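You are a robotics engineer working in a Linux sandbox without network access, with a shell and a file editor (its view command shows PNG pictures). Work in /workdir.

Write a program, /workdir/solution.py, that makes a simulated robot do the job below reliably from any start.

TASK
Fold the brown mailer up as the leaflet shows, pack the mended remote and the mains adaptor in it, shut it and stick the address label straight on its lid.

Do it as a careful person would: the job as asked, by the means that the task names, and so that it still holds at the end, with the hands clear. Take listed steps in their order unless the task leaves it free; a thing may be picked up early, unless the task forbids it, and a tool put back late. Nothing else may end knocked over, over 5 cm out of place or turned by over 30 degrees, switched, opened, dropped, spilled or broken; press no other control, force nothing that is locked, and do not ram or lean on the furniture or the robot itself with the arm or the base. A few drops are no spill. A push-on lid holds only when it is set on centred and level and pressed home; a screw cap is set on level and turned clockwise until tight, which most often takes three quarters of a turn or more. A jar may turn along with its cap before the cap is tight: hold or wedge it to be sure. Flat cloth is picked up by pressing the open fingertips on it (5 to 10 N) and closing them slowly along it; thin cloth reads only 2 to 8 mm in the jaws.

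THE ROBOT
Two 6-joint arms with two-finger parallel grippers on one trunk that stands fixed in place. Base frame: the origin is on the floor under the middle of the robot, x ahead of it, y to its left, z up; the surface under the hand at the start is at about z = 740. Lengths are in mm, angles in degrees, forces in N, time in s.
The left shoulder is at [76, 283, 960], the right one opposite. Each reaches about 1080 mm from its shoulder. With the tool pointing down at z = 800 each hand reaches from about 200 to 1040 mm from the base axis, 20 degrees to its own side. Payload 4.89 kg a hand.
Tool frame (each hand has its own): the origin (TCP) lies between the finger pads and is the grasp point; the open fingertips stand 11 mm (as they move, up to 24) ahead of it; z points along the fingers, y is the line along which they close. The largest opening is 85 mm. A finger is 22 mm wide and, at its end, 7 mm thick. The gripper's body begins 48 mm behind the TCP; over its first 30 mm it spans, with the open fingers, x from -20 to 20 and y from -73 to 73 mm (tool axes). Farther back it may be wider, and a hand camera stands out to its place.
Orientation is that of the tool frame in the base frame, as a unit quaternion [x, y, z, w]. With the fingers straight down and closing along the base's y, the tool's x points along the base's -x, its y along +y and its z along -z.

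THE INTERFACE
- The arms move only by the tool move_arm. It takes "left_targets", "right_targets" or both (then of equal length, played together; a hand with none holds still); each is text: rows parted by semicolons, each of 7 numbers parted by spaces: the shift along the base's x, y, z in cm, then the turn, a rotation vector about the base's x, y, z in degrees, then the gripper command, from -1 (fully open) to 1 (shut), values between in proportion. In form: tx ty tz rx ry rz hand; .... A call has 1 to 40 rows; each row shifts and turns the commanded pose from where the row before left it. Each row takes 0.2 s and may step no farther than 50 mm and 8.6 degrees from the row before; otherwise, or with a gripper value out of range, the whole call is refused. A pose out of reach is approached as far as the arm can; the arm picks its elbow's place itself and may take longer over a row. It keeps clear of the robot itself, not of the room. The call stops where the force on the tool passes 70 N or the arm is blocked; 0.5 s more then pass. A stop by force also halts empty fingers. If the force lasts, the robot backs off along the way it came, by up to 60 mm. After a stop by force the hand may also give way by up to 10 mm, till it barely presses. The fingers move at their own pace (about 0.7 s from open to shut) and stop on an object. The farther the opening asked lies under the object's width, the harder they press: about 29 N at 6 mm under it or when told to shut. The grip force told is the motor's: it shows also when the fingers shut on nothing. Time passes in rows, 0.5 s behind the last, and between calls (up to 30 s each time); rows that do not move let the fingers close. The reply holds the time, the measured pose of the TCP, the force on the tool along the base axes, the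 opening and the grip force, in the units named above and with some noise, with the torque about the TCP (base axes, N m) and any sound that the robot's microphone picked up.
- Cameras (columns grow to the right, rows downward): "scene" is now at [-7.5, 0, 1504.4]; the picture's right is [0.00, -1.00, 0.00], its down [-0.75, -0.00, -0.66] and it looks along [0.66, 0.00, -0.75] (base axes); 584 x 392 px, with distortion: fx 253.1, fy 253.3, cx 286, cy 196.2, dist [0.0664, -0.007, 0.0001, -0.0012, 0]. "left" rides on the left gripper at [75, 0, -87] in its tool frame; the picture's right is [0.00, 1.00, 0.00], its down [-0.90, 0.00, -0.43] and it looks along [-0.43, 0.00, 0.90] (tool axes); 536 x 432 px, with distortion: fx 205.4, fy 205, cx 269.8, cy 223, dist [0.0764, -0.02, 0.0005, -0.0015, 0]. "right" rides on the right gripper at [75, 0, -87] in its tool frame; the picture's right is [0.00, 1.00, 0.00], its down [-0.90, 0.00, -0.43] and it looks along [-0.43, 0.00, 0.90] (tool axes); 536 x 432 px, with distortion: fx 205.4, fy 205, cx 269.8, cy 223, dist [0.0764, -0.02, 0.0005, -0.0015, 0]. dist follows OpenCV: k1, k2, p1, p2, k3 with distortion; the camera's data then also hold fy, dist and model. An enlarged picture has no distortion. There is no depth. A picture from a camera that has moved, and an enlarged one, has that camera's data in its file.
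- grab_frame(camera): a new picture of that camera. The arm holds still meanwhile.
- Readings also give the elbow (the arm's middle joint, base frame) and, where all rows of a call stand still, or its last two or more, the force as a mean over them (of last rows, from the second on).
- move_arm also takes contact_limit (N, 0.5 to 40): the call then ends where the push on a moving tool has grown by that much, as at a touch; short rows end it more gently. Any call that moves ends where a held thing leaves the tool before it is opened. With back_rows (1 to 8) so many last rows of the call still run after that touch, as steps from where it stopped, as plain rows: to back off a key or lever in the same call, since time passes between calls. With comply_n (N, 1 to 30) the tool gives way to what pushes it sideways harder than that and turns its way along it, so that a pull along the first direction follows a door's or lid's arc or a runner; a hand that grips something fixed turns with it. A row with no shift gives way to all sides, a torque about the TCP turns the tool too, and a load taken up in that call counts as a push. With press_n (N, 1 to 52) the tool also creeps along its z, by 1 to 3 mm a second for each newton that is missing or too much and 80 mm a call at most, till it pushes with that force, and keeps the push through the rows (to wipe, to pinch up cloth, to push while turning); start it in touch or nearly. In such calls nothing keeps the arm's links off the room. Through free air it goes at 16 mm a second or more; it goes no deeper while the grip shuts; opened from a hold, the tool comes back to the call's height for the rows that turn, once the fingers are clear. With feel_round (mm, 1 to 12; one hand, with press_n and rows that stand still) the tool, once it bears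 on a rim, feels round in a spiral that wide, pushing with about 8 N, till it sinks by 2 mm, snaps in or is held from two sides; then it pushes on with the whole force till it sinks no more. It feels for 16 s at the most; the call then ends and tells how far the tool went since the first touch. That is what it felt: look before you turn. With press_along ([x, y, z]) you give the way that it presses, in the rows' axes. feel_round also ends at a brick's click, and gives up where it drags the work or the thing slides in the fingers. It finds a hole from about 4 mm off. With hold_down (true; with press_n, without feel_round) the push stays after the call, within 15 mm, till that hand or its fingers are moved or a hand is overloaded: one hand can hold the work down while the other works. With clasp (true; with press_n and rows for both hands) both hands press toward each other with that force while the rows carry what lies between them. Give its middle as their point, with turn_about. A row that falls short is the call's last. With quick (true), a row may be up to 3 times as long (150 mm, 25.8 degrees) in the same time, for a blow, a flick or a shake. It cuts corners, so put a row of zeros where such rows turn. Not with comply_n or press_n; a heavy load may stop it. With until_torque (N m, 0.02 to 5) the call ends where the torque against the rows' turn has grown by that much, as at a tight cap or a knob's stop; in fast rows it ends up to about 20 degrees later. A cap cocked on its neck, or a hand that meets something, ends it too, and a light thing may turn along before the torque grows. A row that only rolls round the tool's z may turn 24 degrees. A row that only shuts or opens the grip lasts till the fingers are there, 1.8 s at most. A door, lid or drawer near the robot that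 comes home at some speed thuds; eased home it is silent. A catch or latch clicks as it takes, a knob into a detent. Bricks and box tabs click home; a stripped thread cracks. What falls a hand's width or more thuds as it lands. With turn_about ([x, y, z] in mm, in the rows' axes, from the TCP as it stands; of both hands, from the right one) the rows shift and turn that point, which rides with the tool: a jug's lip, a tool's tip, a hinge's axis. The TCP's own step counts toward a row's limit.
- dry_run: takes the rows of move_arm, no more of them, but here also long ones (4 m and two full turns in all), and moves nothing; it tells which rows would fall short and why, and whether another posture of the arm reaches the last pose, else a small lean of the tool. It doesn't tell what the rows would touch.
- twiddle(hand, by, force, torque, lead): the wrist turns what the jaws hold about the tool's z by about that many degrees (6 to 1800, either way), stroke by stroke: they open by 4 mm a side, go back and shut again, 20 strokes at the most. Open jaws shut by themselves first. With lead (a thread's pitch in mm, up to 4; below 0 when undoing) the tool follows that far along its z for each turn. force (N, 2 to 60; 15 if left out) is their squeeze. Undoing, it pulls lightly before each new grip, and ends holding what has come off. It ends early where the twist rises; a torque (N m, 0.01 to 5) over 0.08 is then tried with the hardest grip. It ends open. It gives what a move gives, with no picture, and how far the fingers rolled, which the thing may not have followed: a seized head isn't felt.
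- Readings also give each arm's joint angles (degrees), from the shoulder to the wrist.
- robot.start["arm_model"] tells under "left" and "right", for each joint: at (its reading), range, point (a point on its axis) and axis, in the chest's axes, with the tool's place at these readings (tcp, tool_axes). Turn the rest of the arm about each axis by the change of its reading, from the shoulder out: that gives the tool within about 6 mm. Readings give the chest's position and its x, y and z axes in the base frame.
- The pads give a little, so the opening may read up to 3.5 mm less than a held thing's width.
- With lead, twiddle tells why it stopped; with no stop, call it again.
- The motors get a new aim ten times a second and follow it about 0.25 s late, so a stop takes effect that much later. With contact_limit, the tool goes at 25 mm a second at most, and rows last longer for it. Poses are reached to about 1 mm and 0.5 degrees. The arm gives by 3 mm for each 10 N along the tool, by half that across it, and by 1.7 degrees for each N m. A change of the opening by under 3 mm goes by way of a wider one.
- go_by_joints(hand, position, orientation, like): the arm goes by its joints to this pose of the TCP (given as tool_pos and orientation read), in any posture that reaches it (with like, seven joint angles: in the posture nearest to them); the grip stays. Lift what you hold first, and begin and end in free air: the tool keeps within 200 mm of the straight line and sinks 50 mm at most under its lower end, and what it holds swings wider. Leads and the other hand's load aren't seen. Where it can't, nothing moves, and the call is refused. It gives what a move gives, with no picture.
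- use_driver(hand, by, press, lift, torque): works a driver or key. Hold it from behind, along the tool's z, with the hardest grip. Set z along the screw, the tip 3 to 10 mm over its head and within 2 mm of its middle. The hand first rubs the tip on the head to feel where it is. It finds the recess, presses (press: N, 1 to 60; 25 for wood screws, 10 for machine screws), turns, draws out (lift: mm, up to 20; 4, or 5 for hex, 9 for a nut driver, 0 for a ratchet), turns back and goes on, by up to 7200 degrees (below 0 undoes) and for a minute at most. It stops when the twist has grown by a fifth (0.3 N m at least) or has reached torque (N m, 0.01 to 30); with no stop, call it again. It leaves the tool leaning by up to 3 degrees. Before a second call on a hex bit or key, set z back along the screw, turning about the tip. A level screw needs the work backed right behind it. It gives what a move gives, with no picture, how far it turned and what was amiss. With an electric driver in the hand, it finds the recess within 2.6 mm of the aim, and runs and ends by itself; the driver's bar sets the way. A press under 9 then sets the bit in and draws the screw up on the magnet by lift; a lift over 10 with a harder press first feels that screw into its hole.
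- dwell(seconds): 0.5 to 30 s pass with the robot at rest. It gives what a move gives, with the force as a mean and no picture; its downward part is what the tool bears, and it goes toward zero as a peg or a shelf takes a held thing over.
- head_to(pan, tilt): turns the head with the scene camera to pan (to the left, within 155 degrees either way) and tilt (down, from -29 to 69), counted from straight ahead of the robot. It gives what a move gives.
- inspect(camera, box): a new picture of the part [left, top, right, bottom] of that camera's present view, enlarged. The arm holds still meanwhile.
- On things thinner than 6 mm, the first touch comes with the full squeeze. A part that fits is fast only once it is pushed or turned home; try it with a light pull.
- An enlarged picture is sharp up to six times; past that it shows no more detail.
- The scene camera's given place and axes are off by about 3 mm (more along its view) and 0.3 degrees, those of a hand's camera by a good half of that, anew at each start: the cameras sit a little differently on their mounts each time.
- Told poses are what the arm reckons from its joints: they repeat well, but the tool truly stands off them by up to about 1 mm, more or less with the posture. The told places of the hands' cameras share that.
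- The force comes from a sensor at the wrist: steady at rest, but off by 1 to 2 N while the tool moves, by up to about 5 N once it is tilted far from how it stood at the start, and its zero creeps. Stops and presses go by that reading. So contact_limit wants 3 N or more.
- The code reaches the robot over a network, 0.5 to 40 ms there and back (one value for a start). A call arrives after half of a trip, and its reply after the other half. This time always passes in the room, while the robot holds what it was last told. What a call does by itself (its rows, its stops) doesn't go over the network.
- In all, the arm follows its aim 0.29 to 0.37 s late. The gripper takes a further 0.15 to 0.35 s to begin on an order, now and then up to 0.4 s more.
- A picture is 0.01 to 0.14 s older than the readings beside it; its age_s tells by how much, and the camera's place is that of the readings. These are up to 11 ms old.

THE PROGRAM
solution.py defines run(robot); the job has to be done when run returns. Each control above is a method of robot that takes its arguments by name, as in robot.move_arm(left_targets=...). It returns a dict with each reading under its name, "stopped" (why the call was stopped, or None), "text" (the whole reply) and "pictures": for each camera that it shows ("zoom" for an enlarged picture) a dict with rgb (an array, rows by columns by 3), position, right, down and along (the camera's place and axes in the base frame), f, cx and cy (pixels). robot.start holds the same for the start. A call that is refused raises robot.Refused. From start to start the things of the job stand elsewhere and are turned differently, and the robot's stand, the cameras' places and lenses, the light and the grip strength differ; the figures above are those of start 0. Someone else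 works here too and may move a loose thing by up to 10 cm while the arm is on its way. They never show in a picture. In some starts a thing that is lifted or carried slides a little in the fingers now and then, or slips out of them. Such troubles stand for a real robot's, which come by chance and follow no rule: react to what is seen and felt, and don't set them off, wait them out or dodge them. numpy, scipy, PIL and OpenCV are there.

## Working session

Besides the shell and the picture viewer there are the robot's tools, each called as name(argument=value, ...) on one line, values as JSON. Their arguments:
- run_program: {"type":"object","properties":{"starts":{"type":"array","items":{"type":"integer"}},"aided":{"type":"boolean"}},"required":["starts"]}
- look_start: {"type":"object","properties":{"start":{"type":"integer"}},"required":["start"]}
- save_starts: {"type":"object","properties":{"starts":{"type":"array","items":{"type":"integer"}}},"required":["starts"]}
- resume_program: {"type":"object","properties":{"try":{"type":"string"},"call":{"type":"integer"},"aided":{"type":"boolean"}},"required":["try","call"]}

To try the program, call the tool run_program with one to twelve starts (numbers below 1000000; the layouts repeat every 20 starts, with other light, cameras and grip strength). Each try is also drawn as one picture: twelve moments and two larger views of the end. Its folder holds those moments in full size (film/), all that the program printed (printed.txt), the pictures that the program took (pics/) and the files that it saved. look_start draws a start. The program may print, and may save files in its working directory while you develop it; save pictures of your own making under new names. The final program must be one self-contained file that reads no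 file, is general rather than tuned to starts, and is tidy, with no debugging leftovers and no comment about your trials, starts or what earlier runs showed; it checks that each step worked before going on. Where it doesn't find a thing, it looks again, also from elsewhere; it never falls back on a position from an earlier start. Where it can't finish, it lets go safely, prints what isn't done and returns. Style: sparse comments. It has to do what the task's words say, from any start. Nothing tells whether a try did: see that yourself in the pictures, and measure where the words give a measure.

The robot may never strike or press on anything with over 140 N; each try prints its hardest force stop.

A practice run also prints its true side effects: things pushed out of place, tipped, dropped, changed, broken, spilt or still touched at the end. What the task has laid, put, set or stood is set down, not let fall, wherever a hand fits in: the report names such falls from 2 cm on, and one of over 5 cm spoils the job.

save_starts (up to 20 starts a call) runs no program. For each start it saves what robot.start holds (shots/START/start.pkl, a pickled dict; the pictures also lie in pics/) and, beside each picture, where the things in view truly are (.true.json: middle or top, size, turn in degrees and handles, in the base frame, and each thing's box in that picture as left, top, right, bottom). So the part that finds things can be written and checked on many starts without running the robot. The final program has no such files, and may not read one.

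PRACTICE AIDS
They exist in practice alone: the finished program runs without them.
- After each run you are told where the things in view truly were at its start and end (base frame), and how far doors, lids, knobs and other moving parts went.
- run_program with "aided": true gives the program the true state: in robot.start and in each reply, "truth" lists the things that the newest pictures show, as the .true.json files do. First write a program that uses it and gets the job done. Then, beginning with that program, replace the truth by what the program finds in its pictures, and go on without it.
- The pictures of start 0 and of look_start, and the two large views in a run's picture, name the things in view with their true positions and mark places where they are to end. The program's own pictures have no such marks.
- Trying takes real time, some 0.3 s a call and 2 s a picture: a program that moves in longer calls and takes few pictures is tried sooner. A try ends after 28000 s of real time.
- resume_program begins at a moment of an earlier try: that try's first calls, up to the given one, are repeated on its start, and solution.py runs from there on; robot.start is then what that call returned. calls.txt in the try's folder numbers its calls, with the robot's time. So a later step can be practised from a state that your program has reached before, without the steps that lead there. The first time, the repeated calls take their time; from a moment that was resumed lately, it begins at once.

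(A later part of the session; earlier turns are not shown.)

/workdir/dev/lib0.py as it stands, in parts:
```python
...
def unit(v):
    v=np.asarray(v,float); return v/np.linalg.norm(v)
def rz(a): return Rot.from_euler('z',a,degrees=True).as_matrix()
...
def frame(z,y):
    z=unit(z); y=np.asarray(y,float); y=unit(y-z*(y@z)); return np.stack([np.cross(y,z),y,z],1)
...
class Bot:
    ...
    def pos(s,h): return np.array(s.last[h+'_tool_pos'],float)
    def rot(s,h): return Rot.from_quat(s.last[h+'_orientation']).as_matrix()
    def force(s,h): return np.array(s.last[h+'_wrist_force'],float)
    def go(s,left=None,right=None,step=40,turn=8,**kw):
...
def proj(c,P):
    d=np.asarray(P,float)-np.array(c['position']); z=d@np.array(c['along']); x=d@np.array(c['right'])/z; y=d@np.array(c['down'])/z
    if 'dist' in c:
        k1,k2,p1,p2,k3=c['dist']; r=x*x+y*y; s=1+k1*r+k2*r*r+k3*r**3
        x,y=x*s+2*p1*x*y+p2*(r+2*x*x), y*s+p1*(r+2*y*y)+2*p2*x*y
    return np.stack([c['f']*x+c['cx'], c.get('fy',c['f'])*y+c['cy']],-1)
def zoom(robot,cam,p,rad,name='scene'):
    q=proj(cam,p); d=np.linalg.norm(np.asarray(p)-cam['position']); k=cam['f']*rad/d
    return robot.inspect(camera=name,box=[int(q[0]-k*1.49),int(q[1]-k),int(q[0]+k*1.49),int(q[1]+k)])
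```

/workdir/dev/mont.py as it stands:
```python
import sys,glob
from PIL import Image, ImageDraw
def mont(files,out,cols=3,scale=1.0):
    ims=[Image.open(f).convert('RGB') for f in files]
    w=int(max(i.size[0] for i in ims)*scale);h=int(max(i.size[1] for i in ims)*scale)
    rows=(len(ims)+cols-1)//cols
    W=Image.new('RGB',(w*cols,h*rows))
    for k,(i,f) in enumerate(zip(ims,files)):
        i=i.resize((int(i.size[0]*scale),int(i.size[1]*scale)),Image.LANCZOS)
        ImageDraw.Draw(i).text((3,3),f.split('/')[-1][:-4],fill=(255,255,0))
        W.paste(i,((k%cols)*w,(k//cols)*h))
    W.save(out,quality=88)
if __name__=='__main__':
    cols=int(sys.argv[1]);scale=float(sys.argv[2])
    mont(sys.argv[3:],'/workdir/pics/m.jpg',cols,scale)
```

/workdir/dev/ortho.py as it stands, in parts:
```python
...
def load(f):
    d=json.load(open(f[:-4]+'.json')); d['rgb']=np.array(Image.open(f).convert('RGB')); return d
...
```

run_program(starts=[0], aided=true)

```text
start 0: the program ran to its end; ended at 35 s after 40 calls; force stops 0; side effects: none; picture: runs/004_start0/film.png
truly, at the start (base frame, mm): brown mailer middle [606.0, 53.0, 741.0], turned -104.0 degrees; mended remote middle [622.0, 327.0, 748.0], turned -84.0 degrees; brown mailer inside top [610.0, 52.0, 743.0], turned -104.0 degrees; mains adaptor middle [760.0, 282.0, 751.0], turned -24.0 degrees; address label middle [665.0, -315.0, 815.0], turned -101.0 degrees; brown mailer right inner wall middle [556.0, -146.0, 741.0], turned to 0.0 degrees (shut 90.0, open 0.0); brown mailer right wall top middle [565.0, -111.0, 741.0], turned to 0.0 degrees (shut 90.0, open 0.0); brown mailer right outer wall middle [573.0, -77.0, 741.0], turned to -0.0 degrees (shut 90.0, open 0.0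); brown mailer right back ear middle [663.0, -89.0, 741.0], turned to 0.0 degrees (shut 90.0, open 0.0); label feeder middle [701.0, -322.0, 777.0], turned -101.0 degrees; brown mailer right front ear middle [488.0, -45.0, 741.0], turned to -0.0 degrees (shut 90.0, open 0.0); brown mailer right lid wing middle [755.0, -101.0, 741.0], turned to 0.0 degrees (shut 90.0, open 0.0); brown mailer left front ear middle [548.0, 195.0, 741.0], turned to -0.0 degrees (shut 90.0, open 0.0); brown mailer left inner wall middle [655.0, 252.0, 741.0], turned to 0.0 degrees (shut 90.0, open 0.0); brown mailer back wall middle [695.0, 31.0, 741.0], turned to -0.0 degrees (shut 90.0, open 0.0); brown mailer left wall top middle [647.0, 217.0, 741.0], turned to 0.0 degrees (shut 90.0, open 0.0)
truly, at the end (base frame, mm): brown mailer middle [606.0, 53.0, 741.0], turned -104.0 degrees; mended remote middle [622.0, 327.0, 748.0], turned -84.0 degrees; brown mailer inside top [610.0, 52.0, 743.0], turned -104.0 degrees; mains adaptor middle [760.0, 282.0, 751.0], turned -24.0 degrees; address label middle [665.0, -315.0, 815.0], turned -101.0 degrees; brown mailer left front ear middle [548.0, 195.0, 741.0], turned to -0.0 degrees (shut 90.0, open 0.0); brown mailer left inner wall middle [655.0, 252.0, 741.0], turned to 0.0 degrees (shut 90.0, open 0.0); brown mailer left wall top middle [647.0, 217.0, 741.0], turned to 0.0 degrees (shut 90.0, open 0.0); brown mailer right front ear middle [488.0, -45.0, 741.0], turned to -0.0 degrees (shut 90.0, open 0.0)
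truly, parts that move: brown mailer right inner wall turns from 90 (shut) to 0 (open) degrees: 0 at the start, 0 to 0 on the way, 0 at the end; brown mailer right wall top turns from 90 (shut) to 0 (open) degrees: 0 at the start, 0 to 0 on the way, 0 at the end; brown mailer right outer wall turns from 90 (shut) to 0 (open) degrees: -0 at the start, -0 to -0 on the way, -0 at the end; brown mailer right back ear turns from 90 (shut) to 0 (open) degrees: 0 at the start, 0 to 0 on the way, 0 at the end; brown mailer right front ear turns from 90 (shut) to 0 (open) degrees: -0 at the start, -0 to -0 on the way, -0 at the end; brown mailer right lid wing turns from 90 (shut) to 0 (open) degrees: 0 at the start, 0 to 0 on the way, 0 at the end; brown mailer left front ear turns from 90 (shut) to 0 (open) degrees: -0 at the start, -0 to -0 on the way, -0 at the end; brown mailer left inner wall turns from 90 (shut) to 0 (open) degrees: 0 at the start, 0 to 0 on the way, 0 at the end
85.1 [ 0.  -0.6 -0.3]
42.8 [-0.1 -0.6 -0.1]
0.0 [ 0.8 -0.5  0.3]
time_s: 16.4
left_tool_pos: [449.7, 500.0, 1000.2]
left_orientation: [0.0, 1.0, 0.0, 0.0]
left_wrist_force: [0.5, 0.1, 1.1]
left_ft_torque: [-0.02, 0.05, 0.0]
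left_finger_gap: 85.1
left_grip_force: 0.1
left_joint angles: [-31.3, -12.8, 0.0, 122.5, 109.7, 90.0, -31.3]
left_elbow: [-16.9, 365.1, 1373.8]
right_tool_pos: [470.7, -0.0, 1303.4]
right_orientation: [0.699, 0.692, -0.127, -0.124]
right_wrist_force: [0.2, 0.6, 0.9]
right_ft_torque: [-0.06, 0.0, 0.05]
right_finger_gap: 0.0
right_grip_force: 22.4
right_joint angles: [28.4, 34.0, 0.0, 16.6, 32.4, 80.6, 117.4]
right_elbow: [266.1, -301.1, 1312.0]
right joints allow a turn about the tool's z of: [50.0, -290.0]
chest position: [0.1, 0.0, 959.9]
chest axes: [[1.0, 0.0, 0.0], [0.0, 1.0, 0.0], [0.0, 0.0, 1.0]]
head pan, tilt: [0.0, 20.1]
[28.2, 34.1, 0.0, 16.5, 32.4, 80.7, 175.5]
[28.2, 33.8, 0.0, 16.9, 32.5, 80.7, 175.4]
[27.8, 33.5, 0.0, 17.5, 32.9, 80.5, 175.4]
[473.9, -4.5, 1303.1] 24.5
[473.9, -4.5, 1303.1] 25.3
[473.9, -4.5, 1303.1] 26.1
[473.9, -4.5, 1303.1] 26.9
[473.9, -4.5, 1303.1] 27.6
[473.9, -4.5, 1303.1] 28.4
[473.6, -4.2, 1283.7] 29.2
[473.7, -4.0, 1263.2] 30.0
[473.4, -4.1, 1243.4] 30.8
[473.3, -4.1, 1223.3] 31.5
[473.4, -4.0, 1203.4] 32.3
[473.7, -3.7, 1183.0] 33.1
[473.8, -3.8, 1183.1] 33.9
[473.8, -3.8, 1183.1] 34.7
[473.8, -3.8, 1183.1] 35.5
right hand would fall short: row 1 (row 1: joint 6 at its end (1 is at the shoulder); short by 622.0 mm and 1.0 degrees; no clear posture reaches the last pose from here)
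```

```bash
cd /workdir; cat > dev/gr.py <<'EOF'
import pickle,sys,numpy as np,cv2
sys.path.insert(0,'dev')
from lib0 import *
from PIL import Image
out=pickle.load(open('runs/004_start0/grip.pkl','rb'))
ims=[]
for i,(p,R,gap,c) in enumerate(out):
    S=3.5
    a,z=np.meshgrid(np.arange(-95,95,1/S),np.arange(-190,35,1/S))
    L=np.stack([a,0*a,z],-1) if i==3 else np.stack([0*a,a,z],-1)
    q=proj(c,L@R.T+p)
    im=cv2.remap(c['rgb'],q[...,0].astype('f4'),q[...,1].astype('f4'),cv2.INTER_CUBIC)
    im=(255*(im/255.)**0.55).astype('u1')
    for k in range(-80,95,20):
        cv2.line(im,(int((k+95)*S),0),(int((k+95)*S),im.shape[0]),(0,200,0),1);cv2.putText(im,str(k),(int((k+95)*S)+2,12),0,.45,(255,0,0))
    for k in range(-180,35,20):
        cv2.line(im,(0,int((k+190)*S)),(im.shape[1],int((k+190)*S)),(0,200,0),1);cv2.putText(im,str(k),(2,int((k+190)*S)-2),0,.45,(255,0,0))
    ims.append(im);print(gap)
Image.fromarray(np.vstack([np.hstack([ims[2],ims[3],ims[1]]),np.hstack(ims[4:7])])).save('pics/m.jpg',quality=90)
EOF
python3 dev/gr.py
```

```text
85.1
42.8
0.0
0.0
0.0
20.7
85.1
```

View /workdir/pics/m.jpg

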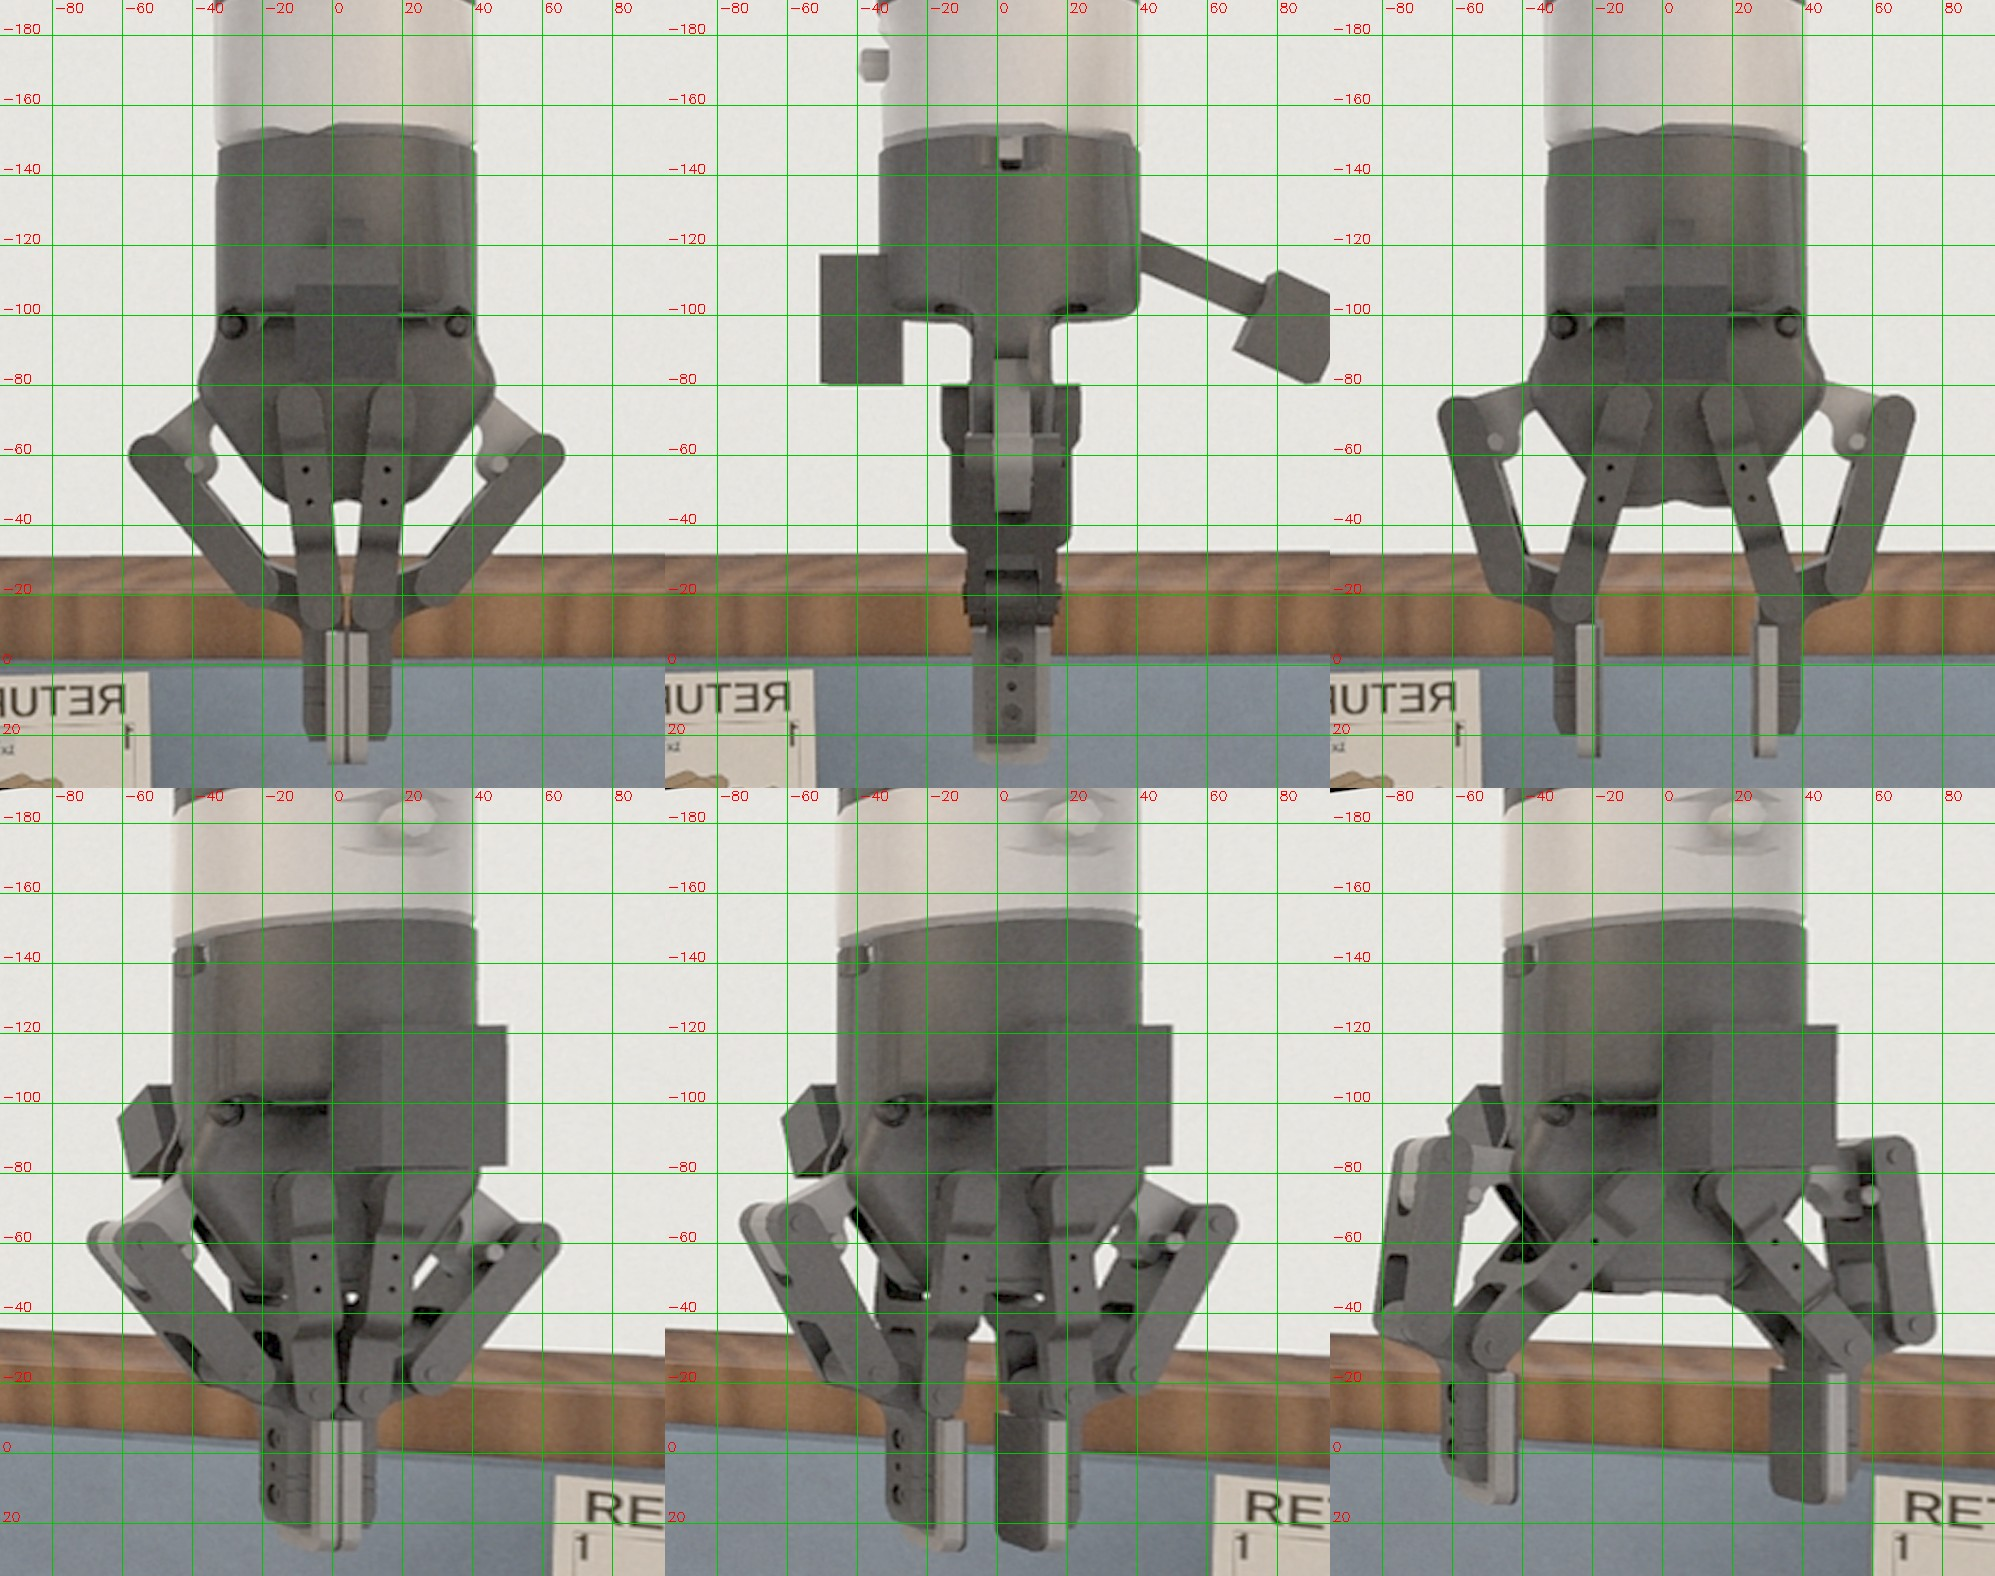

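```bash
cd /workdir; cat >> dev/lib0.py <<'EOF'
SHORT={'right':'R','left':'L','front':'f','back':'b','ear':'E','wall':'W','inner':'i','outer':'o','top':'t','lid':'Lid','wing':'w','tuck':'T','flap':''}
class Dev(Bot):
    def __init__(s,robot):
        super().__init__(robot) if 'left_finger_gap' in robot.start else None
        s.T={};s.see(robot.start);s.base()
    def see(s,r):
        s.now={}
        for t in r.get('truth') or []:
            s.T[t['name']]=t
            if 'now' in t and t['name'].startswith('brown'): s.now[''.join(SHORT[w] for w in t['name'].split()[2:])]=t['now']
    def base(s):
        m=s.T['brown mailer'];s.c=np.array(m['centre'][:2]+[740.]);s.M=rz(m['yaw'])
    def P(s,u,v,w): return s.c+s.M@np.array([u,v,w],float)
    def tip(s,u,v,w,z=(0,0,-1),y=(0,1,0),g=None,off=(0,0,24)):
        R=s.M@frame(z,y); return (s.P(u,v,w)-R@np.array(off,float),R,g)
    def log(s,tag,r=None):
        r=r or s.last; s.see(r); m=s.T['brown mailer']
        o=tag+' t=%.1f'%s.last['time_s']
        for h in ('left','right'):
            o+=' %s%s F%s g%.1f'%(h[0],s.M.T@(s.pos(h)+s.rot(h)[:,2]*24-s.c),s.M.T@s.force(h),s.last[h+'_finger_gap'])
        o+=' box%s %s/%s '%(s.M.T@(np.array(m['centre'])-s.c),m['yaw'],m['tilt'])+' '.join('%s=%.0f'%kv for kv in sorted(s.now.items()) if abs(kv[1])>.6)
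        for k in r:
            if 'reach' in k or 'sound' in k or 'heard' in k: o+=' |'+k+str(r[k])
        print(o)
    def shot(s,p=(0,0,30),rad=170):
        cam=s.r.start['pictures'].get('scene') if 'pictures' in s.r.start else None
        if not hasattr(s,'cam'): s.cam=cam or s.r.grab_frame(camera='scene')['pictures']['scene']
        r=zoom(s.r,s.cam,s.P(*p),rad); s.log('shot',r)
EOF
cat > dev/e3.py <<'EOF'
def run(robot):
    b=Dev(robot)
    zl=unit([.35,0,-1])
    b.go(left=b.tip(-30,0,60,zl,(-1,0,0),1),right=b.tip(255,0,60,y=(0,1,0),g=1)); b.log('above')
    print(b.last['text'])
    b.go(left=b.tip(-30,0,10,zl,(-1,0,0),1),right=b.tip(255,0,10,y=(0,1,0),g=1)); b.log('above')
    b.go(right=b.tip(255,0,-5,y=(0,1,0),g=1),contact_limit=4,step=2); b.log('table')
    print(b.last['text'])
    b.go(right=b.tip(255,0,1,y=(0,1,0),g=1)); b.log('table')
    r=robot.move_arm(left_targets=';'.join(['0 0 0 0 0 0 1']*8),press_n=15,press_along=[0,0,-1],hold_down=True); b.last=r; b.log('hold')
    print(r['text'])
    b.go(right=b.tip(235,0,1,y=(0,1,0),g=1),contact_limit=4,step=2); b.log('edge')
    b.shot((150,0,0),120)
    for a in (2,4,7,10,15,20,30,40,50,60):
        rr=134-2
        b.go(right=b.tip(101+rr*np.cos(np.radians(a))+11,0,1+rr*np.sin(np.radians(a)),y=(0,1,0),g=1),step=5); b.log('arc%d'%a)
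        if a in (10,30,60): b.shot((150,0,30),120)
EOF
cat dev/lib0.py dev/e3.py > solution.py
```

```text
(no output)
```

run_program(starts=[0], aided=true)

```text
start 0: the program ran to its end; ended at 24 s after 20 calls; force stops 0; side effects: px mailer is still touched; picture: runs/005_start0/film.png
truly, at the start (base frame, mm): brown mailer middle [606.0, 53.0, 741.0], turned -104.0 degrees; mended remote middle [622.0, 327.0, 748.0], turned -84.0 degrees; brown mailer inside top [610.0, 52.0, 743.0], turned -104.0 degrees; mains adaptor middle [760.0, 282.0, 751.0], turned -24.0 degrees; address label middle [665.0, -315.0, 815.0], turned -101.0 degrees; brown mailer right inner wall middle [556.0, -146.0, 741.0], turned to 0.0 degrees (shut 90.0, open 0.0); brown mailer right wall top middle [565.0, -111.0, 741.0], turned to 0.0 degrees (shut 90.0, open 0.0); brown mailer right outer wall middle [573.0, -77.0, 741.0], turned to -0.0 degrees (shut 90.0, open 0.0); brown mailer right back ear middle [663.0, -89.0, 741.0], turned to 0.0 degrees (shut 90.0, open 0.0); label feeder middle [701.0, -322.0, 777.0], turned -101.0 degrees; brown mailer right front ear middle [488.0, -45.0, 741.0], turned to -0.0 degrees (shut 90.0, open 0.0); brown mailer right lid wing middle [755.0, -101.0, 741.0], turned to 0.0 degrees (shut 90.0, open 0.0); brown mailer left front ear middle [548.0, 195.0, 741.0], turned to -0.0 degrees (shut 90.0, open 0.0); brown mailer left inner wall middle [655.0, 252.0, 741.0], turned to 0.0 degrees (shut 90.0, open 0.0); brown mailer back wall middle [695.0, 31.0, 741.0], turned to -0.0 degrees (shut 90.0, open 0.0); brown mailer left wall top middle [647.0, 217.0, 741.0], turned to 0.0 degrees (shut 90.0, open 0.0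)
truly, at the end (base frame, mm): brown mailer middle [607.0, 54.0, 741.0], turned -104.0 degrees; mended remote middle [622.0, 327.0, 748.0], turned -84.0 degrees; brown mailer inside top [610.0, 54.0, 743.0], turned -104.0 degrees; mains adaptor middle [760.0, 282.0, 751.0], turned -24.0 degrees; address label middle [665.0, -315.0, 815.0], turned -101.0 degrees; brown mailer left outer wall middle [639.0, 184.0, 742.0], turned to 0.1 degrees (shut 90.0, open 0.0); brown mailer back wall middle [695.0, 32.0, 741.0], turned to 0.0 degrees (shut 90.0, open 0.0); brown mailer front wall middle [518.0, 77.0, 742.0], turned to 0.1 degrees (shut 90.0, open 0.0); brown mailer left front ear middle [550.0, 197.0, 742.0], turned to 0.0 degrees (shut 90.0, open 0.0); brown mailer left wall top middle [648.0, 219.0, 742.0], turned to -0.0 degrees (shut 90.0, open 0.0); brown mailer right wall top middle [565.0, -110.0, 742.0], turned to -0.5 degrees (shut 90.0, open 0.0); brown mailer right inner wall middle [556.0, -144.0, 742.0], turned to -0.5 degrees (shut 90.0, open 0.0); brown mailer right outer wall middle [574.0, -75.0, 742.0], turned to 0.5 degrees (shut 90.0, open 0.0); brown mailer left inner wall middle [657.0, 253.0, 742.0], turned to -0.0 degrees (shut 90.0, open 0.0); brown mailer right back ear middle [664.0, -88.0, 742.0], turned to 0.0 degrees (shut 90.0, open 0.0); brown mailer right front ear middle [489.0, -43.0, 742.0], turned to 0.0 degrees (shut 90.0, open 0.0)
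truly, parts that move: brown mailer right inner wall turns from 90 (shut) to 0 (open) degrees: 0 at the start, -0.5 to 8.1 on the way, -0.5 at the end; brown mailer right wall top turns from 90 (shut) to 0 (open) degrees: 0 at the start, -0.5 to 8.4 on the way, -0.5 at the end; brown mailer right outer wall turns from 90 (shut) to 0 (open) degrees: -0 at the start, -0 to 6.4 on the way, 0.5 at the end; brown mailer right back ear turns from 90 (shut) to 0 (open) degrees: 0 at the start, 0 to 0 on the way, 0 at the end; brown mailer right front ear turns from 90 (shut) to 0 (open) degrees: -0 at the start, -0 to -0 on the way, 0 at the end; brown mailer right lid wing turns from 90 (shut) to 0 (open) degrees: 0 at the start, 0 to 0 on the way, 0 at the end; brown mailer left front ear turns from 90 (shut) to 0 (open) degrees: -0 at the start, -0 to -0 on the way, 0 at the end; brown mailer left inner wall turns from 90 (shut) to 0 (open) degrees: 0 at the start, 0 to 0 on the way, -0 at the end

right_joint angles: [10.5, 28.1, 0.0, 118.7, 147.4, 90.2, 114.9]
right_elbow: [256.1, -376.0, 1335.0]
left joints allow a turn about the tool's z of: [170.0, -170.0]
chest position: [-0.2, 0.0, 959.9]
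chest axes: [[1.0, 0.0, 0.0004], [0.0, 1.0, 0.0], [-0.0004, 0.0, 1.0]]
head pan, tilt: [0.0, 48.3]
STOP stopped in row 7 (right hand): the force on the tool changed by as much as was asked; the commanded pose now lies on the row's line, as far along as the tool got
edge t=11.4 l[-30.3   0.3   2.9] F[-1.1 -3.5 15.6] g0.0 r[246.3   0.5   1.5] F[-0.2 -0.  -0.4] g0.0 box[0. 0. 1.] -104.0/0 
shot t=11.4 l[-30.3   0.3   2.9] F[-1.1 -3.5 15.6] g0.0 r[246.3   0.5   1.5] F[-0.2 -0.  -0.4] g0.0 box[0. 0. 1.] -104.0/0 
arc2 t=12.2 l[-30.6   0.4   2.9] F[-2.  -3.1 14.7] g0.0 r[245.8   0.3   5. ] F[ 5.7  0.2 -0.5] g0.0 box[0. 0. 1.] -104.0/0 RWt=1 RoW=1
arc4 t=13.2 l[-31.1   0.4   3.1] F[-3.4 -3.2 14.7] g0.0 r[244.1   0.2  10.1] F[ 6.8 -0.1 -0.1] g0.0 box[-1.  -0.2  1. ] -104.0/0 RWt=2 RiW=2 RoW=1
arc7 t=14.2 l[-31.3   0.4   3.1] F[-3.4 -3.  14.6] g0.0 r[243.1  -0.4  17.3] F[7.1 1.9 0.6] g0.0 box[-2.2  0.5  1. ] -104.0/0 RWt=5 RiW=5 RoW=2
arc10 t=15.1 l[-31.3   0.4   3.1] F[-3.2 -2.8 14.3] g0.0 r[241.3  -0.2  24.1] F[ 6.1 -0.   0.4] g0.0 box[-2.2  0.5  1. ] -104.0/0 RWt=8 RiW=8 RoW=2
shot t=15.1 l[-31.3   0.4   3.1] F[-3.2 -2.8 14.3] g0.0 r[241.3  -0.2  24.1] F[ 6.1 -0.   0.4] g0.0 box[-2.2  0.5  1. ] -104.0/0 RWt=8 RiW=8 RoW=2
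arc15 t=16.3 l[-31.3   0.5   3.1] F[-2.9 -3.  14.9] g0.0 r[239.   -0.1  34.7] F[ 4.5 -1.1  0.5] g0.0 box[-2.2  0.5  1. ] -104.0/0 RWt=8 RiW=8 RoW=6
arc20 t=17.5 l[-31.3   0.6   3.1] F[-2.6 -3.  14.8] g0.0 r[234.3  -0.1  46.6] F[ 0.4 -0.  -0.4] g0.0 box[-2.2  0.5  1. ] -104.0/0 
arc30 t=19.1 l[-31.3   0.6   3.1] F[-2.7 -3.1 14.5] g0.0 r[226.3   0.4  67.5] F[ 0.1  0.2 -0.1] g0.0 box[-2.2  0.5  1. ] -104.0/0 
shot t=19.1 l[-31.3   0.6   3.1] F[-2.7 -3.1 14.5] g0.0 r[226.3   0.4  67.5] F[ 0.1  0.2 -0.1] g0.0 box[-2.2  0.5  1. ] -104.0/0 
arc40 t=20.7 l[-31.3   0.6   3.1] F[-2.3 -2.9 14.2] g0.0 r[213.   -0.1  85.6] F[ 0.9  0.  -0.7] g0.0 box[-2.2  0.5  1. ] -104.0/0 
arc50 t=22.3 l[-31.2   0.6   3.1] F[-2.2 -2.5 14. ] g0.0 r[197.1  -0.6 102. ] F[-0.1  0.1  0.3] g0.0 box[-2.2  0.5  1. ] -104.0/0 
arc60 t=23.9 l[-31.2   0.6   3.1] F[-1.8 -2.6 14. ] g0.0 r[178.1   0.1 115. ] F[ 0.4 -0.3  0.3] g0.0 box[-1.2  0.7  1. ] -104.0/0 
shot t=23.9 l[-31.2   0.6   3.1] F[-1.8 -2.6 14. ] g0.0 r[178.1   0.1 115. ] F[ 0.4 -0.3  0.3] g0.0 box[-1.2  0.7  1. ] -104.0/0
```

```bash
cd /workdir; cat > dev/e4.py <<'EOF'
def run(robot):
    b=Dev(robot)
    zl=unit([.45,0,-1]);Y=(-1,0,0);U=70
    b.go(left=b.tip(-65,35,60,zl,Y,1),right=b.tip(U,-150,60,y=Y,g=1)); b.log('above')
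    b.go(left=b.tip(-65,35,10,zl,Y,1),right=b.tip(U,-150,-3,y=Y,g=1)); b.log('above')
    r=robot.move_arm(left_targets=';'.join(['0 0 0 0 0 0 1']*8),press_n=20,press_along=[0,0,-1],hold_down=True); b.last=r; b.log('hold')
    b.go(right=b.tip(U,-134,-3,y=Y,g=1),contact_limit=4,step=2); b.log('edge')
    for a in (5,10,20,30,40,50,60):
        rr=65-1
        b.go(right=b.tip(U,-59-rr*np.cos(np.radians(a))-11,-3+rr*np.sin(np.radians(a)),y=Y,g=1),step=5); b.log('arc%d'%a)
    b.shot((0,-60,30),140)
    for A in (60,75,90,110,130,150):
        w=45 if A<140 else 30
        v=-59-(65*np.cos(np.radians(A)) if A<90 else w/np.tan(np.radians(A)))-12.5
        b.go(right=b.tip(U,v,w,y=Y,g=1),step=10); b.log('push%d'%A)
        b.last=robot.dwell(seconds=1);b.log('dwell')
        b.shot((0,-60,30),140)
        b.go(right=[b.tip(U,-140,45,y=Y,g=1)],step=10); b.log('free')
        b.shot((0,-60,30),140)
        if A in(90,130):
            b.last=robot.dwell(seconds=10);b.log('dwell10')
            b.last=robot.dwell(seconds=30);b.log('dwell30')
        b.go(right=[b.tip(U,-140,15,y=Y,g=1)],step=10)
EOF
cat dev/lib0.py dev/e4.py > solution.py
```

```text
(no output)
```

run_program(starts=[0], aided=true)

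```text
start 0: the program ran to its end; ended at 142 s after 52 calls; force stops 0; side effects: px mailer is still touched; picture: runs/006_start0/film.png
truly, at the start (base frame, mm): brown mailer middle [606.0, 53.0, 741.0], turned -104.0 degrees; mended remote middle [622.0, 327.0, 748.0], turned -84.0 degrees; brown mailer inside top [610.0, 52.0, 743.0], turned -104.0 degrees; mains adaptor middle [760.0, 282.0, 751.0], turned -24.0 degrees; address label middle [665.0, -315.0, 815.0], turned -101.0 degrees; brown mailer right inner wall middle [556.0, -146.0, 741.0], turned to 0.0 degrees (shut 90.0, open 0.0); brown mailer right wall top middle [565.0, -111.0, 741.0], turned to 0.0 degrees (shut 90.0, open 0.0); brown mailer right outer wall middle [573.0, -77.0, 741.0], turned to -0.0 degrees (shut 90.0, open 0.0); brown mailer right back ear middle [663.0, -89.0, 741.0], turned to 0.0 degrees (shut 90.0, open 0.0); label feeder middle [701.0, -322.0, 777.0], turned -101.0 degrees; brown mailer right front ear middle [488.0, -45.0, 741.0], turned to -0.0 degrees (shut 90.0, open 0.0); brown mailer right lid wing middle [755.0, -101.0, 741.0], turned to 0.0 degrees (shut 90.0, open 0.0); brown mailer left front ear middle [548.0, 195.0, 741.0], turned to -0.0 degrees (shut 90.0, open 0.0); brown mailer left inner wall middle [655.0, 252.0, 741.0], turned to 0.0 degrees (shut 90.0, open 0.0); brown mailer back wall middle [695.0, 31.0, 741.0], turned to -0.0 degrees (shut 90.0, open 0.0); brown mailer left wall top middle [647.0, 217.0, 741.0], turned to 0.0 degrees (shut 90.0, open 0.0)
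truly, at the end (base frame, mm): brown mailer middle [608.0, 52.0, 741.0], turned -103.0 degrees; mended remote middle [622.0, 327.0, 748.0], turned -84.0 degrees; brown mailer inside top [612.0, 51.0, 743.0], turned -103.0 degrees; mains adaptor middle [760.0, 282.0, 751.0], turned -24.0 degrees; brown mailer left outer wall middle [639.0, 182.0, 742.0], turned to 0.0 degrees (shut 90.0, open 0.0); brown mailer left back ear middle [724.0, 152.0, 742.0], turned to 0.0 degrees (shut 90.0, open 0.0); brown mailer right front ear middle [491.0, -47.0, 742.0], turned to -0.0 degrees (shut 90.0, open 0.0); brown mailer front wall middle [519.0, 74.0, 742.0], turned to 1.0 degrees (shut 90.0, open 0.0); brown mailer back wall middle [697.0, 31.0, 741.0], turned to 0.0 degrees (shut 90.0, open 0.0); brown mailer left wall top middle [647.0, 217.0, 742.0], turned to -0.0 degrees (shut 90.0, open 0.0); brown mailer left inner wall middle [656.0, 251.0, 742.0], turned to -0.0 degrees (shut 90.0, open 0.0); brown mailer left front ear middle [549.0, 194.0, 742.0], turned to -0.0 degrees (shut 90.0, open 0.0); brown mailer left lid wing middle [811.0, 120.0, 741.0], turned to 0.0 degrees (shut 90.0, open 0.0); brown mailer right outer wall middle [577.0, -77.0, 742.0], turned to -0.0 degrees (shut 90.0, open 0.0); brown mailer lid middle [784.0, 10.0, 742.0], turned to -0.0 degrees (shut 90.0, open 0.0); brown mailer right wall top middle [568.0, -112.0, 742.0], turned to -0.0 degrees (shut 90.0, open 0.0)
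truly, parts that move: brown mailer right inner wall turns from 90 (shut) to 0 (open) degrees: 0 at the start, 0 to 0 on the way, 0 at the end; brown mailer right wall top turns from 90 (shut) to 0 (open) degrees: 0 at the start, 0 to 0 on the way, -0 at the end; brown mailer right outer wall turns from 90 (shut) to 0 (open) degrees: -0 at the start, -0 to -0 on the way, -0 at the end; brown mailer right back ear turns from 90 (shut) to 0 (open) degrees: 0 at the start, 0 to 0 on the way, -0 at the end; brown mailer right front ear turns from 90 (shut) to 0 (open) degrees: -0 at the start, -0 to -0 on the way, -0 at the end; brown mailer right lid wing turns from 90 (shut) to 0 (open) degrees: 0 at the start, 0 to 0 on the way, 0 at the end; brown mailer left front ear turns from 90 (shut) to 0 (open) degrees: -0 at the start, -0 to -0 on the way, -0 at the end; brown mailer left inner wall turns from 90 (shut) to 0 (open) degrees: 0 at the start, 0 to 0 on the way, -0 at the end
.5] g0.0 r[  69.8 -140.2   44.8] F[-0.5 -0.   0.2] g0.0 box[0.5 2.2 1. ] -103.0/0 fW=1
dwell30 t=74.1 l[-65.8  36.5   2.6] F[-0.4 -2.1 20.3] g0.0 r[  69.8 -140.2   44.8] F[-0.1  0.6  0.4] g0.0 box[0.5 2.2 1. ] -103.0/0 fW=1
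push110 t=77.9 l[-65.8  36.5   2.6] F[-1.  -2.1 20.6] g0.0 r[ 70.2 -55.6  45.1] F[-0.6 -0.5 -0.2] g0.0 box[0.5 2.2 1. ] -103.0/0 fW=1
dwell t=79.4 l[-65.8  36.5   2.7] F[-1.  -1.8 20.3] g0.0 r[ 70.2 -55.6  45.1] F[-0.6 -0.5 -0.3] g0.0 box[0.5 2.2 1. ] -103.0/0 fW=1
shot t=79.4 l[-65.8  36.5   2.7] F[-1.  -1.8 20.3] g0.0 r[ 70.2 -55.6  45.1] F[-0.6 -0.5 -0.3] g0.0 box[0.5 2.2 1. ] -103.0/0 fW=1
free t=81.8 l[-65.8  36.5   2.7] F[-0.6 -1.3 20.2] g0.0 r[  70.  -140.6   45. ] F[-0.3  0.2  0. ] g0.0 box[0.5 2.2 1. ] -103.0/0 fW=1
shot t=81.8 l[-65.8  36.5   2.7] F[-0.6 -1.3 20.2] g0.0 r[  70.  -140.6   45. ] F[-0.3  0.2  0. ] g0.0 box[0.5 2.2 1. ] -103.0/0 fW=1
push130 t=86.2 l[-65.8  36.5   2.6] F[-0.3 -1.2 20.3] g0.0 r[ 70.1 -33.   45. ] F[-0.4 -0.1 -0.1] g0.0 box[0.5 2.2 1. ] -103.0/0 fW=1
dwell t=87.7 l[-65.8  36.5   2.7] F[-0.3 -0.8 20. ] g0.0 r[ 70.1 -33.2  45.1] F[-0.  -0.2 -0.3] g0.0 box[0.5 2.2 1. ] -103.0/0 fW=1
shot t=87.7 l[-65.8  36.5   2.7] F[-0.3 -0.8 20. ] g0.0 r[ 70.1 -33.2  45.1] F[-0.  -0.2 -0.3] g0.0 box[0.5 2.2 1. ] -103.0/0 fW=1
free t=90.5 l[-65.8  36.6   2.7] F[-0.1 -0.9 19.4] g0.0 r[  69.  -139.8   44.7] F[-0.7  0.  -0.1] g0.0 box[0.5 2.2 1. ] -103.0/0 fW=1
shot t=90.5 l[-65.8  36.6   2.7] F[-0.1 -0.9 19.4] g0.0 r[  69.  -139.8   44.7] F[-0.7  0.  -0.1] g0.0 box[0.5 2.2 1. ] -103.0/0 fW=1
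dwell10 t=101.0 l[-65.7  36.7   2.7] F[-0.5 -0.8 20. ] g0.0 r[  69.3 -140.1   44.8] F[-0.6  0.3 -0.2] g0.0 box[0.5 2.2 1. ] -103.0/0 fW=1
dwell30 t=131.5 l[-65.8  36.8   2.7] F[-0.1 -0.8 20.6] g0.0 r[  69.3 -140.1   44.8] F[-0.   0.2  0.1] g0.0 box[0.5 2.2 1. ] -103.0/0 fW=1
push150 t=135.8 l[-65.8  36.8   2.7] F[-0.1 -1.1 20.8] g0.0 r[ 69.6 -19.8  30.9] F[-0.3 -0.4 -0.1] g0.0 box[0.5 2.2 1. ] -103.0/0 fW=1
dwell t=137.3 l[-65.8  36.8   2.7] F[-0.5 -0.5 20.4] g0.0 r[ 69.4 -19.7  30.7] F[-0.1  0.2 -0.2] g0.0 box[0.5 2.2 1. ] -103.0/0 fW=1
shot t=137.3 l[-65.8  36.8   2.7] F[-0.5 -0.5 20.4] g0.0 r[ 69.4 -19.7  30.7] F[-0.1  0.2 -0.2] g0.0 box[0.5 2.2 1. ] -103.0/0 fW=1
free t=140.5 l[-65.8  36.8   2.7] F[-0.3 -0.2 19.6] g0.0 r[  70.2 -140.3   45. ] F[ 0.  -0.1  0.6] g0.0 box[0.5 2.2 1. ] -103.0/0 fW=1
shot t=140.5 l[-65.8  36.8   2.7] F[-0.3 -0.2 19.6] g0.0 r[  70.2 -140.3   45. ] F[ 0.  -0.1  0.6] g0.0 box[0.5 2.2 1. ] -103.0/0 fW=1
```

```bash
cd /workdir; d=$(ls -d runs/* | tail -1); cat $d/printed.txt; python3 dev/mont.py 4 0.8 $d/pics/*zoom.png
```

```text
above t=2.4 l[-64.8  34.6  59.9] F[-0.8 -0.1  0.2] g0.0 r[  69.4 -150.4   60. ] F[-0.4  0.6 -0.1] g0.0 box[0. 0. 1.] -104.0/0 
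above t=3.4 l[-65.4  34.9  11.3] F[-0.3 -0.2 -0.3] g0.0 r[  70.  -149.5   -2.4] F[-0.6  0.2  0.3] g0.0 box[0. 0. 1.] -104.0/0 
hold t=5.6 l[-65.5  34.9   3. ] F[-0.8 -5.  19.1] g0.0 r[  70.4 -150.3   -3.1] F[-0.2  0.3  0.4] g0.0 box[0. 0. 1.] -104.0/0 
edge t=8.0 l[-65.6  35.1   3. ] F[-1.  -3.9 18.3] g0.0 r[  70.4 -134.5   -2.7] F[ 1.2 -3.3  0.3] g0.0 box[0. 0. 1.] -104.0/0 
arc5 t=8.9 l[-66.   35.5   2.8] F[-0.5 -4.1 21. ] g0.0 r[  69.1 -133.3    2.3] F[ 0.9 -3.4  0.1] g0.0 box[-0.2  1.   1. ] -104.0/0 fW=2
arc10 t=9.9 l[-65.9  35.7   2.8] F[-0.5 -3.2 20.4] g0.0 r[  70.  -133.     8.1] F[-0.5 -0.4  0.2] g0.0 box[0.7 1.2 1. ] -103.0/0 fW=1
arc20 t=11.1 l[-65.9  35.8   2.8] F[-0.2 -3.2 20.7] g0.0 r[  70.4 -129.5   19. ] F[-0.1 -0.5 -0.1] g0.0 box[0.7 1.2 1. ] -103.0/0 fW=1
arc30 t=12.3 l[-65.9  35.8   2.8] F[-0.4 -3.5 20.6] g0.0 r[  69.7 -125.1   28.3] F[-0.3  0.   0.4] g0.0 box[0.7 1.2 1. ] -103.0/0 fW=1
arc40 t=13.5 l[-65.9  35.8   2.8] F[-0.5 -3.4 20.4] g0.0 r[  70.1 -119.7   38.7] F[-0.  -0.2 -0.3] g0.0 box[0.7 1.2 1. ] -103.0/0 fW=1
arc50 t=14.7 l[-65.9  35.8   2.8] F[-0.  -3.6 20.7] g0.0 r[  69.8 -111.6   46.3] F[-0.7 -0.3 -0.6] g0.0 box[0.7 1.2 1. ] -103.0/0 fW=1
arc60 t=15.8 l[-65.9  35.8   2.8] F[-0.  -3.6 21.4] g0.0 r[  70.1 -101.4   51.5] F[ 0.1  0.  -0.3] g0.0 box[0.7 1.2 1. ] -103.0/0 fW=1
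shot t=15.8 l[-65.9  35.8   2.8] F[-0.  -3.6 21.4] g0.0 r[  70.1 -101.4   51.5] F[ 0.1  0.  -0.3] g0.0 box[0.7 1.2 1. ] -103.0/0 fW=1
push60 t=16.6 l[-66.   35.8   2.8] F[-0.1 -3.6 21.2] g0.0 r[  70.7 -104.5   45.1] F[-0.2  0.   0.2] g0.0 box[0.7 1.2 1. ] -103.0/0 fW=1
dwell t=18.1 l[-66.   35.9   2.8] F[-0.  -3.6 21.3] g0.0 r[  70.7 -104.4   45.3] F[-0.2 -0.5  0.5] g0.0 box[0.7 1.2 1. ] -103.0/0 fW=1
shot t=18.1 l[-66.   35.9   2.8] F[-0.  -3.6 21.3] g0.0 r[  70.7 -104.4   45.3] F[-0.2 -0.5  0.5] g0.0 box[0.7 1.2 1. ] -103.0/0 fW=1
free t=19.5 l[-66.   35.9   2.8] F[ 0.6 -2.4 20.2] g0.0 r[  69.4 -139.7   45.1] F[-0.   0.5  0.2] g0.0 box[0.7 1.2 1. ] -103.0/0 fW=1
shot t=19.5 l[-66.   35.9   2.8] F[ 0.6 -2.4 20.2] g0.0 r[  69.4 -139.7   45.1] F[-0.   0.5  0.2] g0.0 box[0.7 1.2 1. ] -103.0/0 fW=1
push75 t=22.7 l[-66.   35.9   2.8] F[ 0.2 -3.  20.2] g0.0 r[ 70.2 -88.5  45. ] F[ 0.4 -0.6  0.3] g0.0 box[0.7 1.2 1. ] -103.0/0 fW=1
dwell t=24.2 l[-66.   35.9   2.8] F[ 0.1 -3.  19.9] g0.0 r[ 70.2 -88.7  44.9] F[ 0.2 -0.5 -0.4] g0.0 box[0.7 1.2 1. ] -103.0/0 fW=1
shot t=24.2 l[-66.   35.9   2.8] F[ 0.1 -3.  19.9] g0.0 r[ 70.2 -88.7  44.9] F[ 0.2 -0.5 -0.4] g0.0 box[0.7 1.2 1. ] -103.0/0 fW=1
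free t=26.0 l[-66.   35.9   2.8] F[ 0.1 -3.  20.2] g0.0 r[  69.5 -139.4   45.1] F[0.  0.  0.1] g0.0 box[0.7 1.2 1. ] -103.0/0 fW=1
shot t=26.0 l[-66.   35.9   2.8] F[ 0.1 -3.  20.2] g0.0 r[  69.5 -139.4   45.1] F[0.  0.  0.1] g0.0 box[0.7 1.2 1. ] -103.0/0 fW=1
push90 t=29.6 l[-66.   36.1   2.8] F[ 0.1 -3.3 20.8] g0.0 r[ 69.7 -70.8  45.4] F[ 0.1 -0.4  0.2] g0.0 box[0.7 1.2 1. ] -103.0/0 fW=1
dwell t=31.1 l[-66.   36.1   2.8] F[-0.1 -3.3 20.5] g0.0 r[ 69.8 -71.   45.5] F[-0.2  0.   0. ] g0.0 box[0.7 1.2 1. ] -103.0/0 fW=1
shot t=31.1 l[-66.   36.1   2.8] F[-0.1 -3.3 20.5] g0.0 r[ 69.8 -71.   45.5] F[-0.2  0.   0. ] g0.0 box[0.7 1.2 1. ] -103.0/0 fW=1
free t=33.1 l[-66.   36.1   2.8] F[-0.1 -2.2 19.9] g0.0 r[  69.8 -140.3   44.8] F[-0.7  0.4  0.3] g0.0 box[0.5 2.2 1. ] -103.0/0 fW=1
shot t=33.1 l[-66.   36.1   2.8] F[-0.1 -2.2 19.9] g0.0 r[  69.8 -140.3   44.8] F[-0.7  0.4  0.3] g0.0 box[0.5 2.2 1. ] -103.0/0 fW=1
dwell10 t=43.6 l[-65.8  36.3   2.6] F[-0.1 -2.4 20.5] g0.0 r[  69.8 -140.2   44.8] F[-0.5 -0.   0.2] g0.0 box[0.5 2.2 1. ] -103.0/0 fW=1
dwell30 t=74.1 l[-65.8  36.5   2.6] F[-0.4 -2.1 20.3] g0.0 r[  69.8 -140.2   44.8] F[-0.1  0.6  0.4] g0.0 box[0.5 2.2 1. ] -103.0/0 fW=1
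push110 t=77.9 l[-65.8  36.5   2.6] F[-1.  -2.1 20.6] g0.0 r[ 70.2 -55.6  45.1] F[-0.6 -0.5 -0.2] g0.0 box[0.5 2.2 1. ] -103.0/0 fW=1
dwell t=79.4 l[-65.8  36.5   2.7] F[-1.  -1.8 20.3] g0.0 r[ 70.2 -55.6  45.1] F[-0.6 -0.5 -0.3] g0.0 box[0.5 2.2 1. ] -103.0/0 fW=1
shot t=79.4 l[-65.8  36.5   2.7] F[-1.  -1.8 20.3] g0.0 r[ 70.2 -55.6  45.1] F[-0.6 -0.5 -0.3] g0.0 box[0.5 2.2 1. ] -103.0/0 fW=1
free t=81.8 l[-65.8  36.5   2.7] F[-0.6 -1.3 20.2] g0.0 r[  70.  -140.6   45. ] F[-0.3  0.2  0. ] g0.0 box[0.5 2.2 1. ] -103.0/0 fW=1
shot t=81.8 l[-65.8  36.5   2.7] F[-0.6 -1.3 20.2] g0.0 r[  70.  -140.6   45. ] F[-0.3  0.2  0. ] g0.0 box[0.5 2.2 1. ] -103.0/0 fW=1
push130 t=86.2 l[-65.8  36.5   2.6] F[-0.3 -1.2 20.3] g0.0 r[ 70.1 -33.   45. ] F[-0.4 -0.1 -0.1] g0.0 box[0.5 2.2 1. ] -103.0/0 fW=1
dwell t=87.7 l[-65.8  36.5   2.7] F[-0.3 -0.8 20. ] g0.0 r[ 70.1 -33.2  45.1] F[-0.  -0.2 -0.3] g0.0 box[0.5 2.2 1. ] -103.0/0 fW=1
shot t=87.7 l[-65.8  36.5   2.7] F[-0.3 -0.8 20. ] g0.0 r[ 70.1 -33.2  45.1] F[-0.  -0.2 -0.3] g0.0 box[0.5 2.2 1. ] -103.0/0 fW=1
free t=90.5 l[-65.8  36.6   2.7] F[-0.1 -0.9 19.4] g0.0 r[  69.  -139.8   44.7] F[-0.7  0.  -0.1] g0.0 box[0.5 2.2 1. ] -103.0/0 fW=1
shot t=90.5 l[-65.8  36.6   2.7] F[-0.1 -0.9 19.4] g0.0 r[  69.  -139.8   44.7] F[-0.7  0.  -0.1] g0.0 box[0.5 2.2 1. ] -103.0/0 fW=1
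dwell10 t=101.0 l[-65.7  36.7   2.7] F[-0.5 -0.8 20. ] g0.0 r[  69.3 -140.1   44.8] F[-0.6  0.3 -0.2] g0.0 box[0.5 2.2 1. ] -103.0/0 fW=1
dwell30 t=131.5 l[-65.8  36.8   2.7] F[-0.1 -0.8 20.6] g0.0 r[  69.3 -140.1   44.8] F[-0.   0.2  0.1] g0.0 box[0.5 2.2 1. ] -103.0/0 fW=1
push150 t=135.8 l[-65.8  36.8   2.7] F[-0.1 -1.1 20.8] g0.0 r[ 69.6 -19.8  30.9] F[-0.3 -0.4 -0.1] g0.0 box[0.5 2.2 1. ] -103.0/0 fW=1
dwell t=137.3 l[-65.8  36.8   2.7] F[-0.5 -0.5 20.4] g0.0 r[ 69.4 -19.7  30.7] F[-0.1  0.2 -0.2] g0.0 box[0.5 2.2 1. ] -103.0/0 fW=1
shot t=137.3 l[-65.8  36.8   2.7] F[-0.5 -0.5 20.4] g0.0 r[ 69.4 -19.7  30.7] F[-0.1  0.2 -0.2] g0.0 box[0.5 2.2 1. ] -103.0/0 fW=1
free t=140.5 l[-65.8  36.8   2.7] F[-0.3 -0.2 19.6] g0.0 r[  70.2 -140.3   45. ] F[ 0.  -0.1  0.6] g0.0 box[0.5 2.2 1. ] -103.0/0 fW=1
shot t=140.5 l[-65.8  36.8   2.7] F[-0.3 -0.2 19.6] g0.0 r[  70.2 -140.3   45. ] F[ 0.  -0.1  0.6] g0.0 box[0.5 2.2 1. ] -103.0/0 fW=1
```

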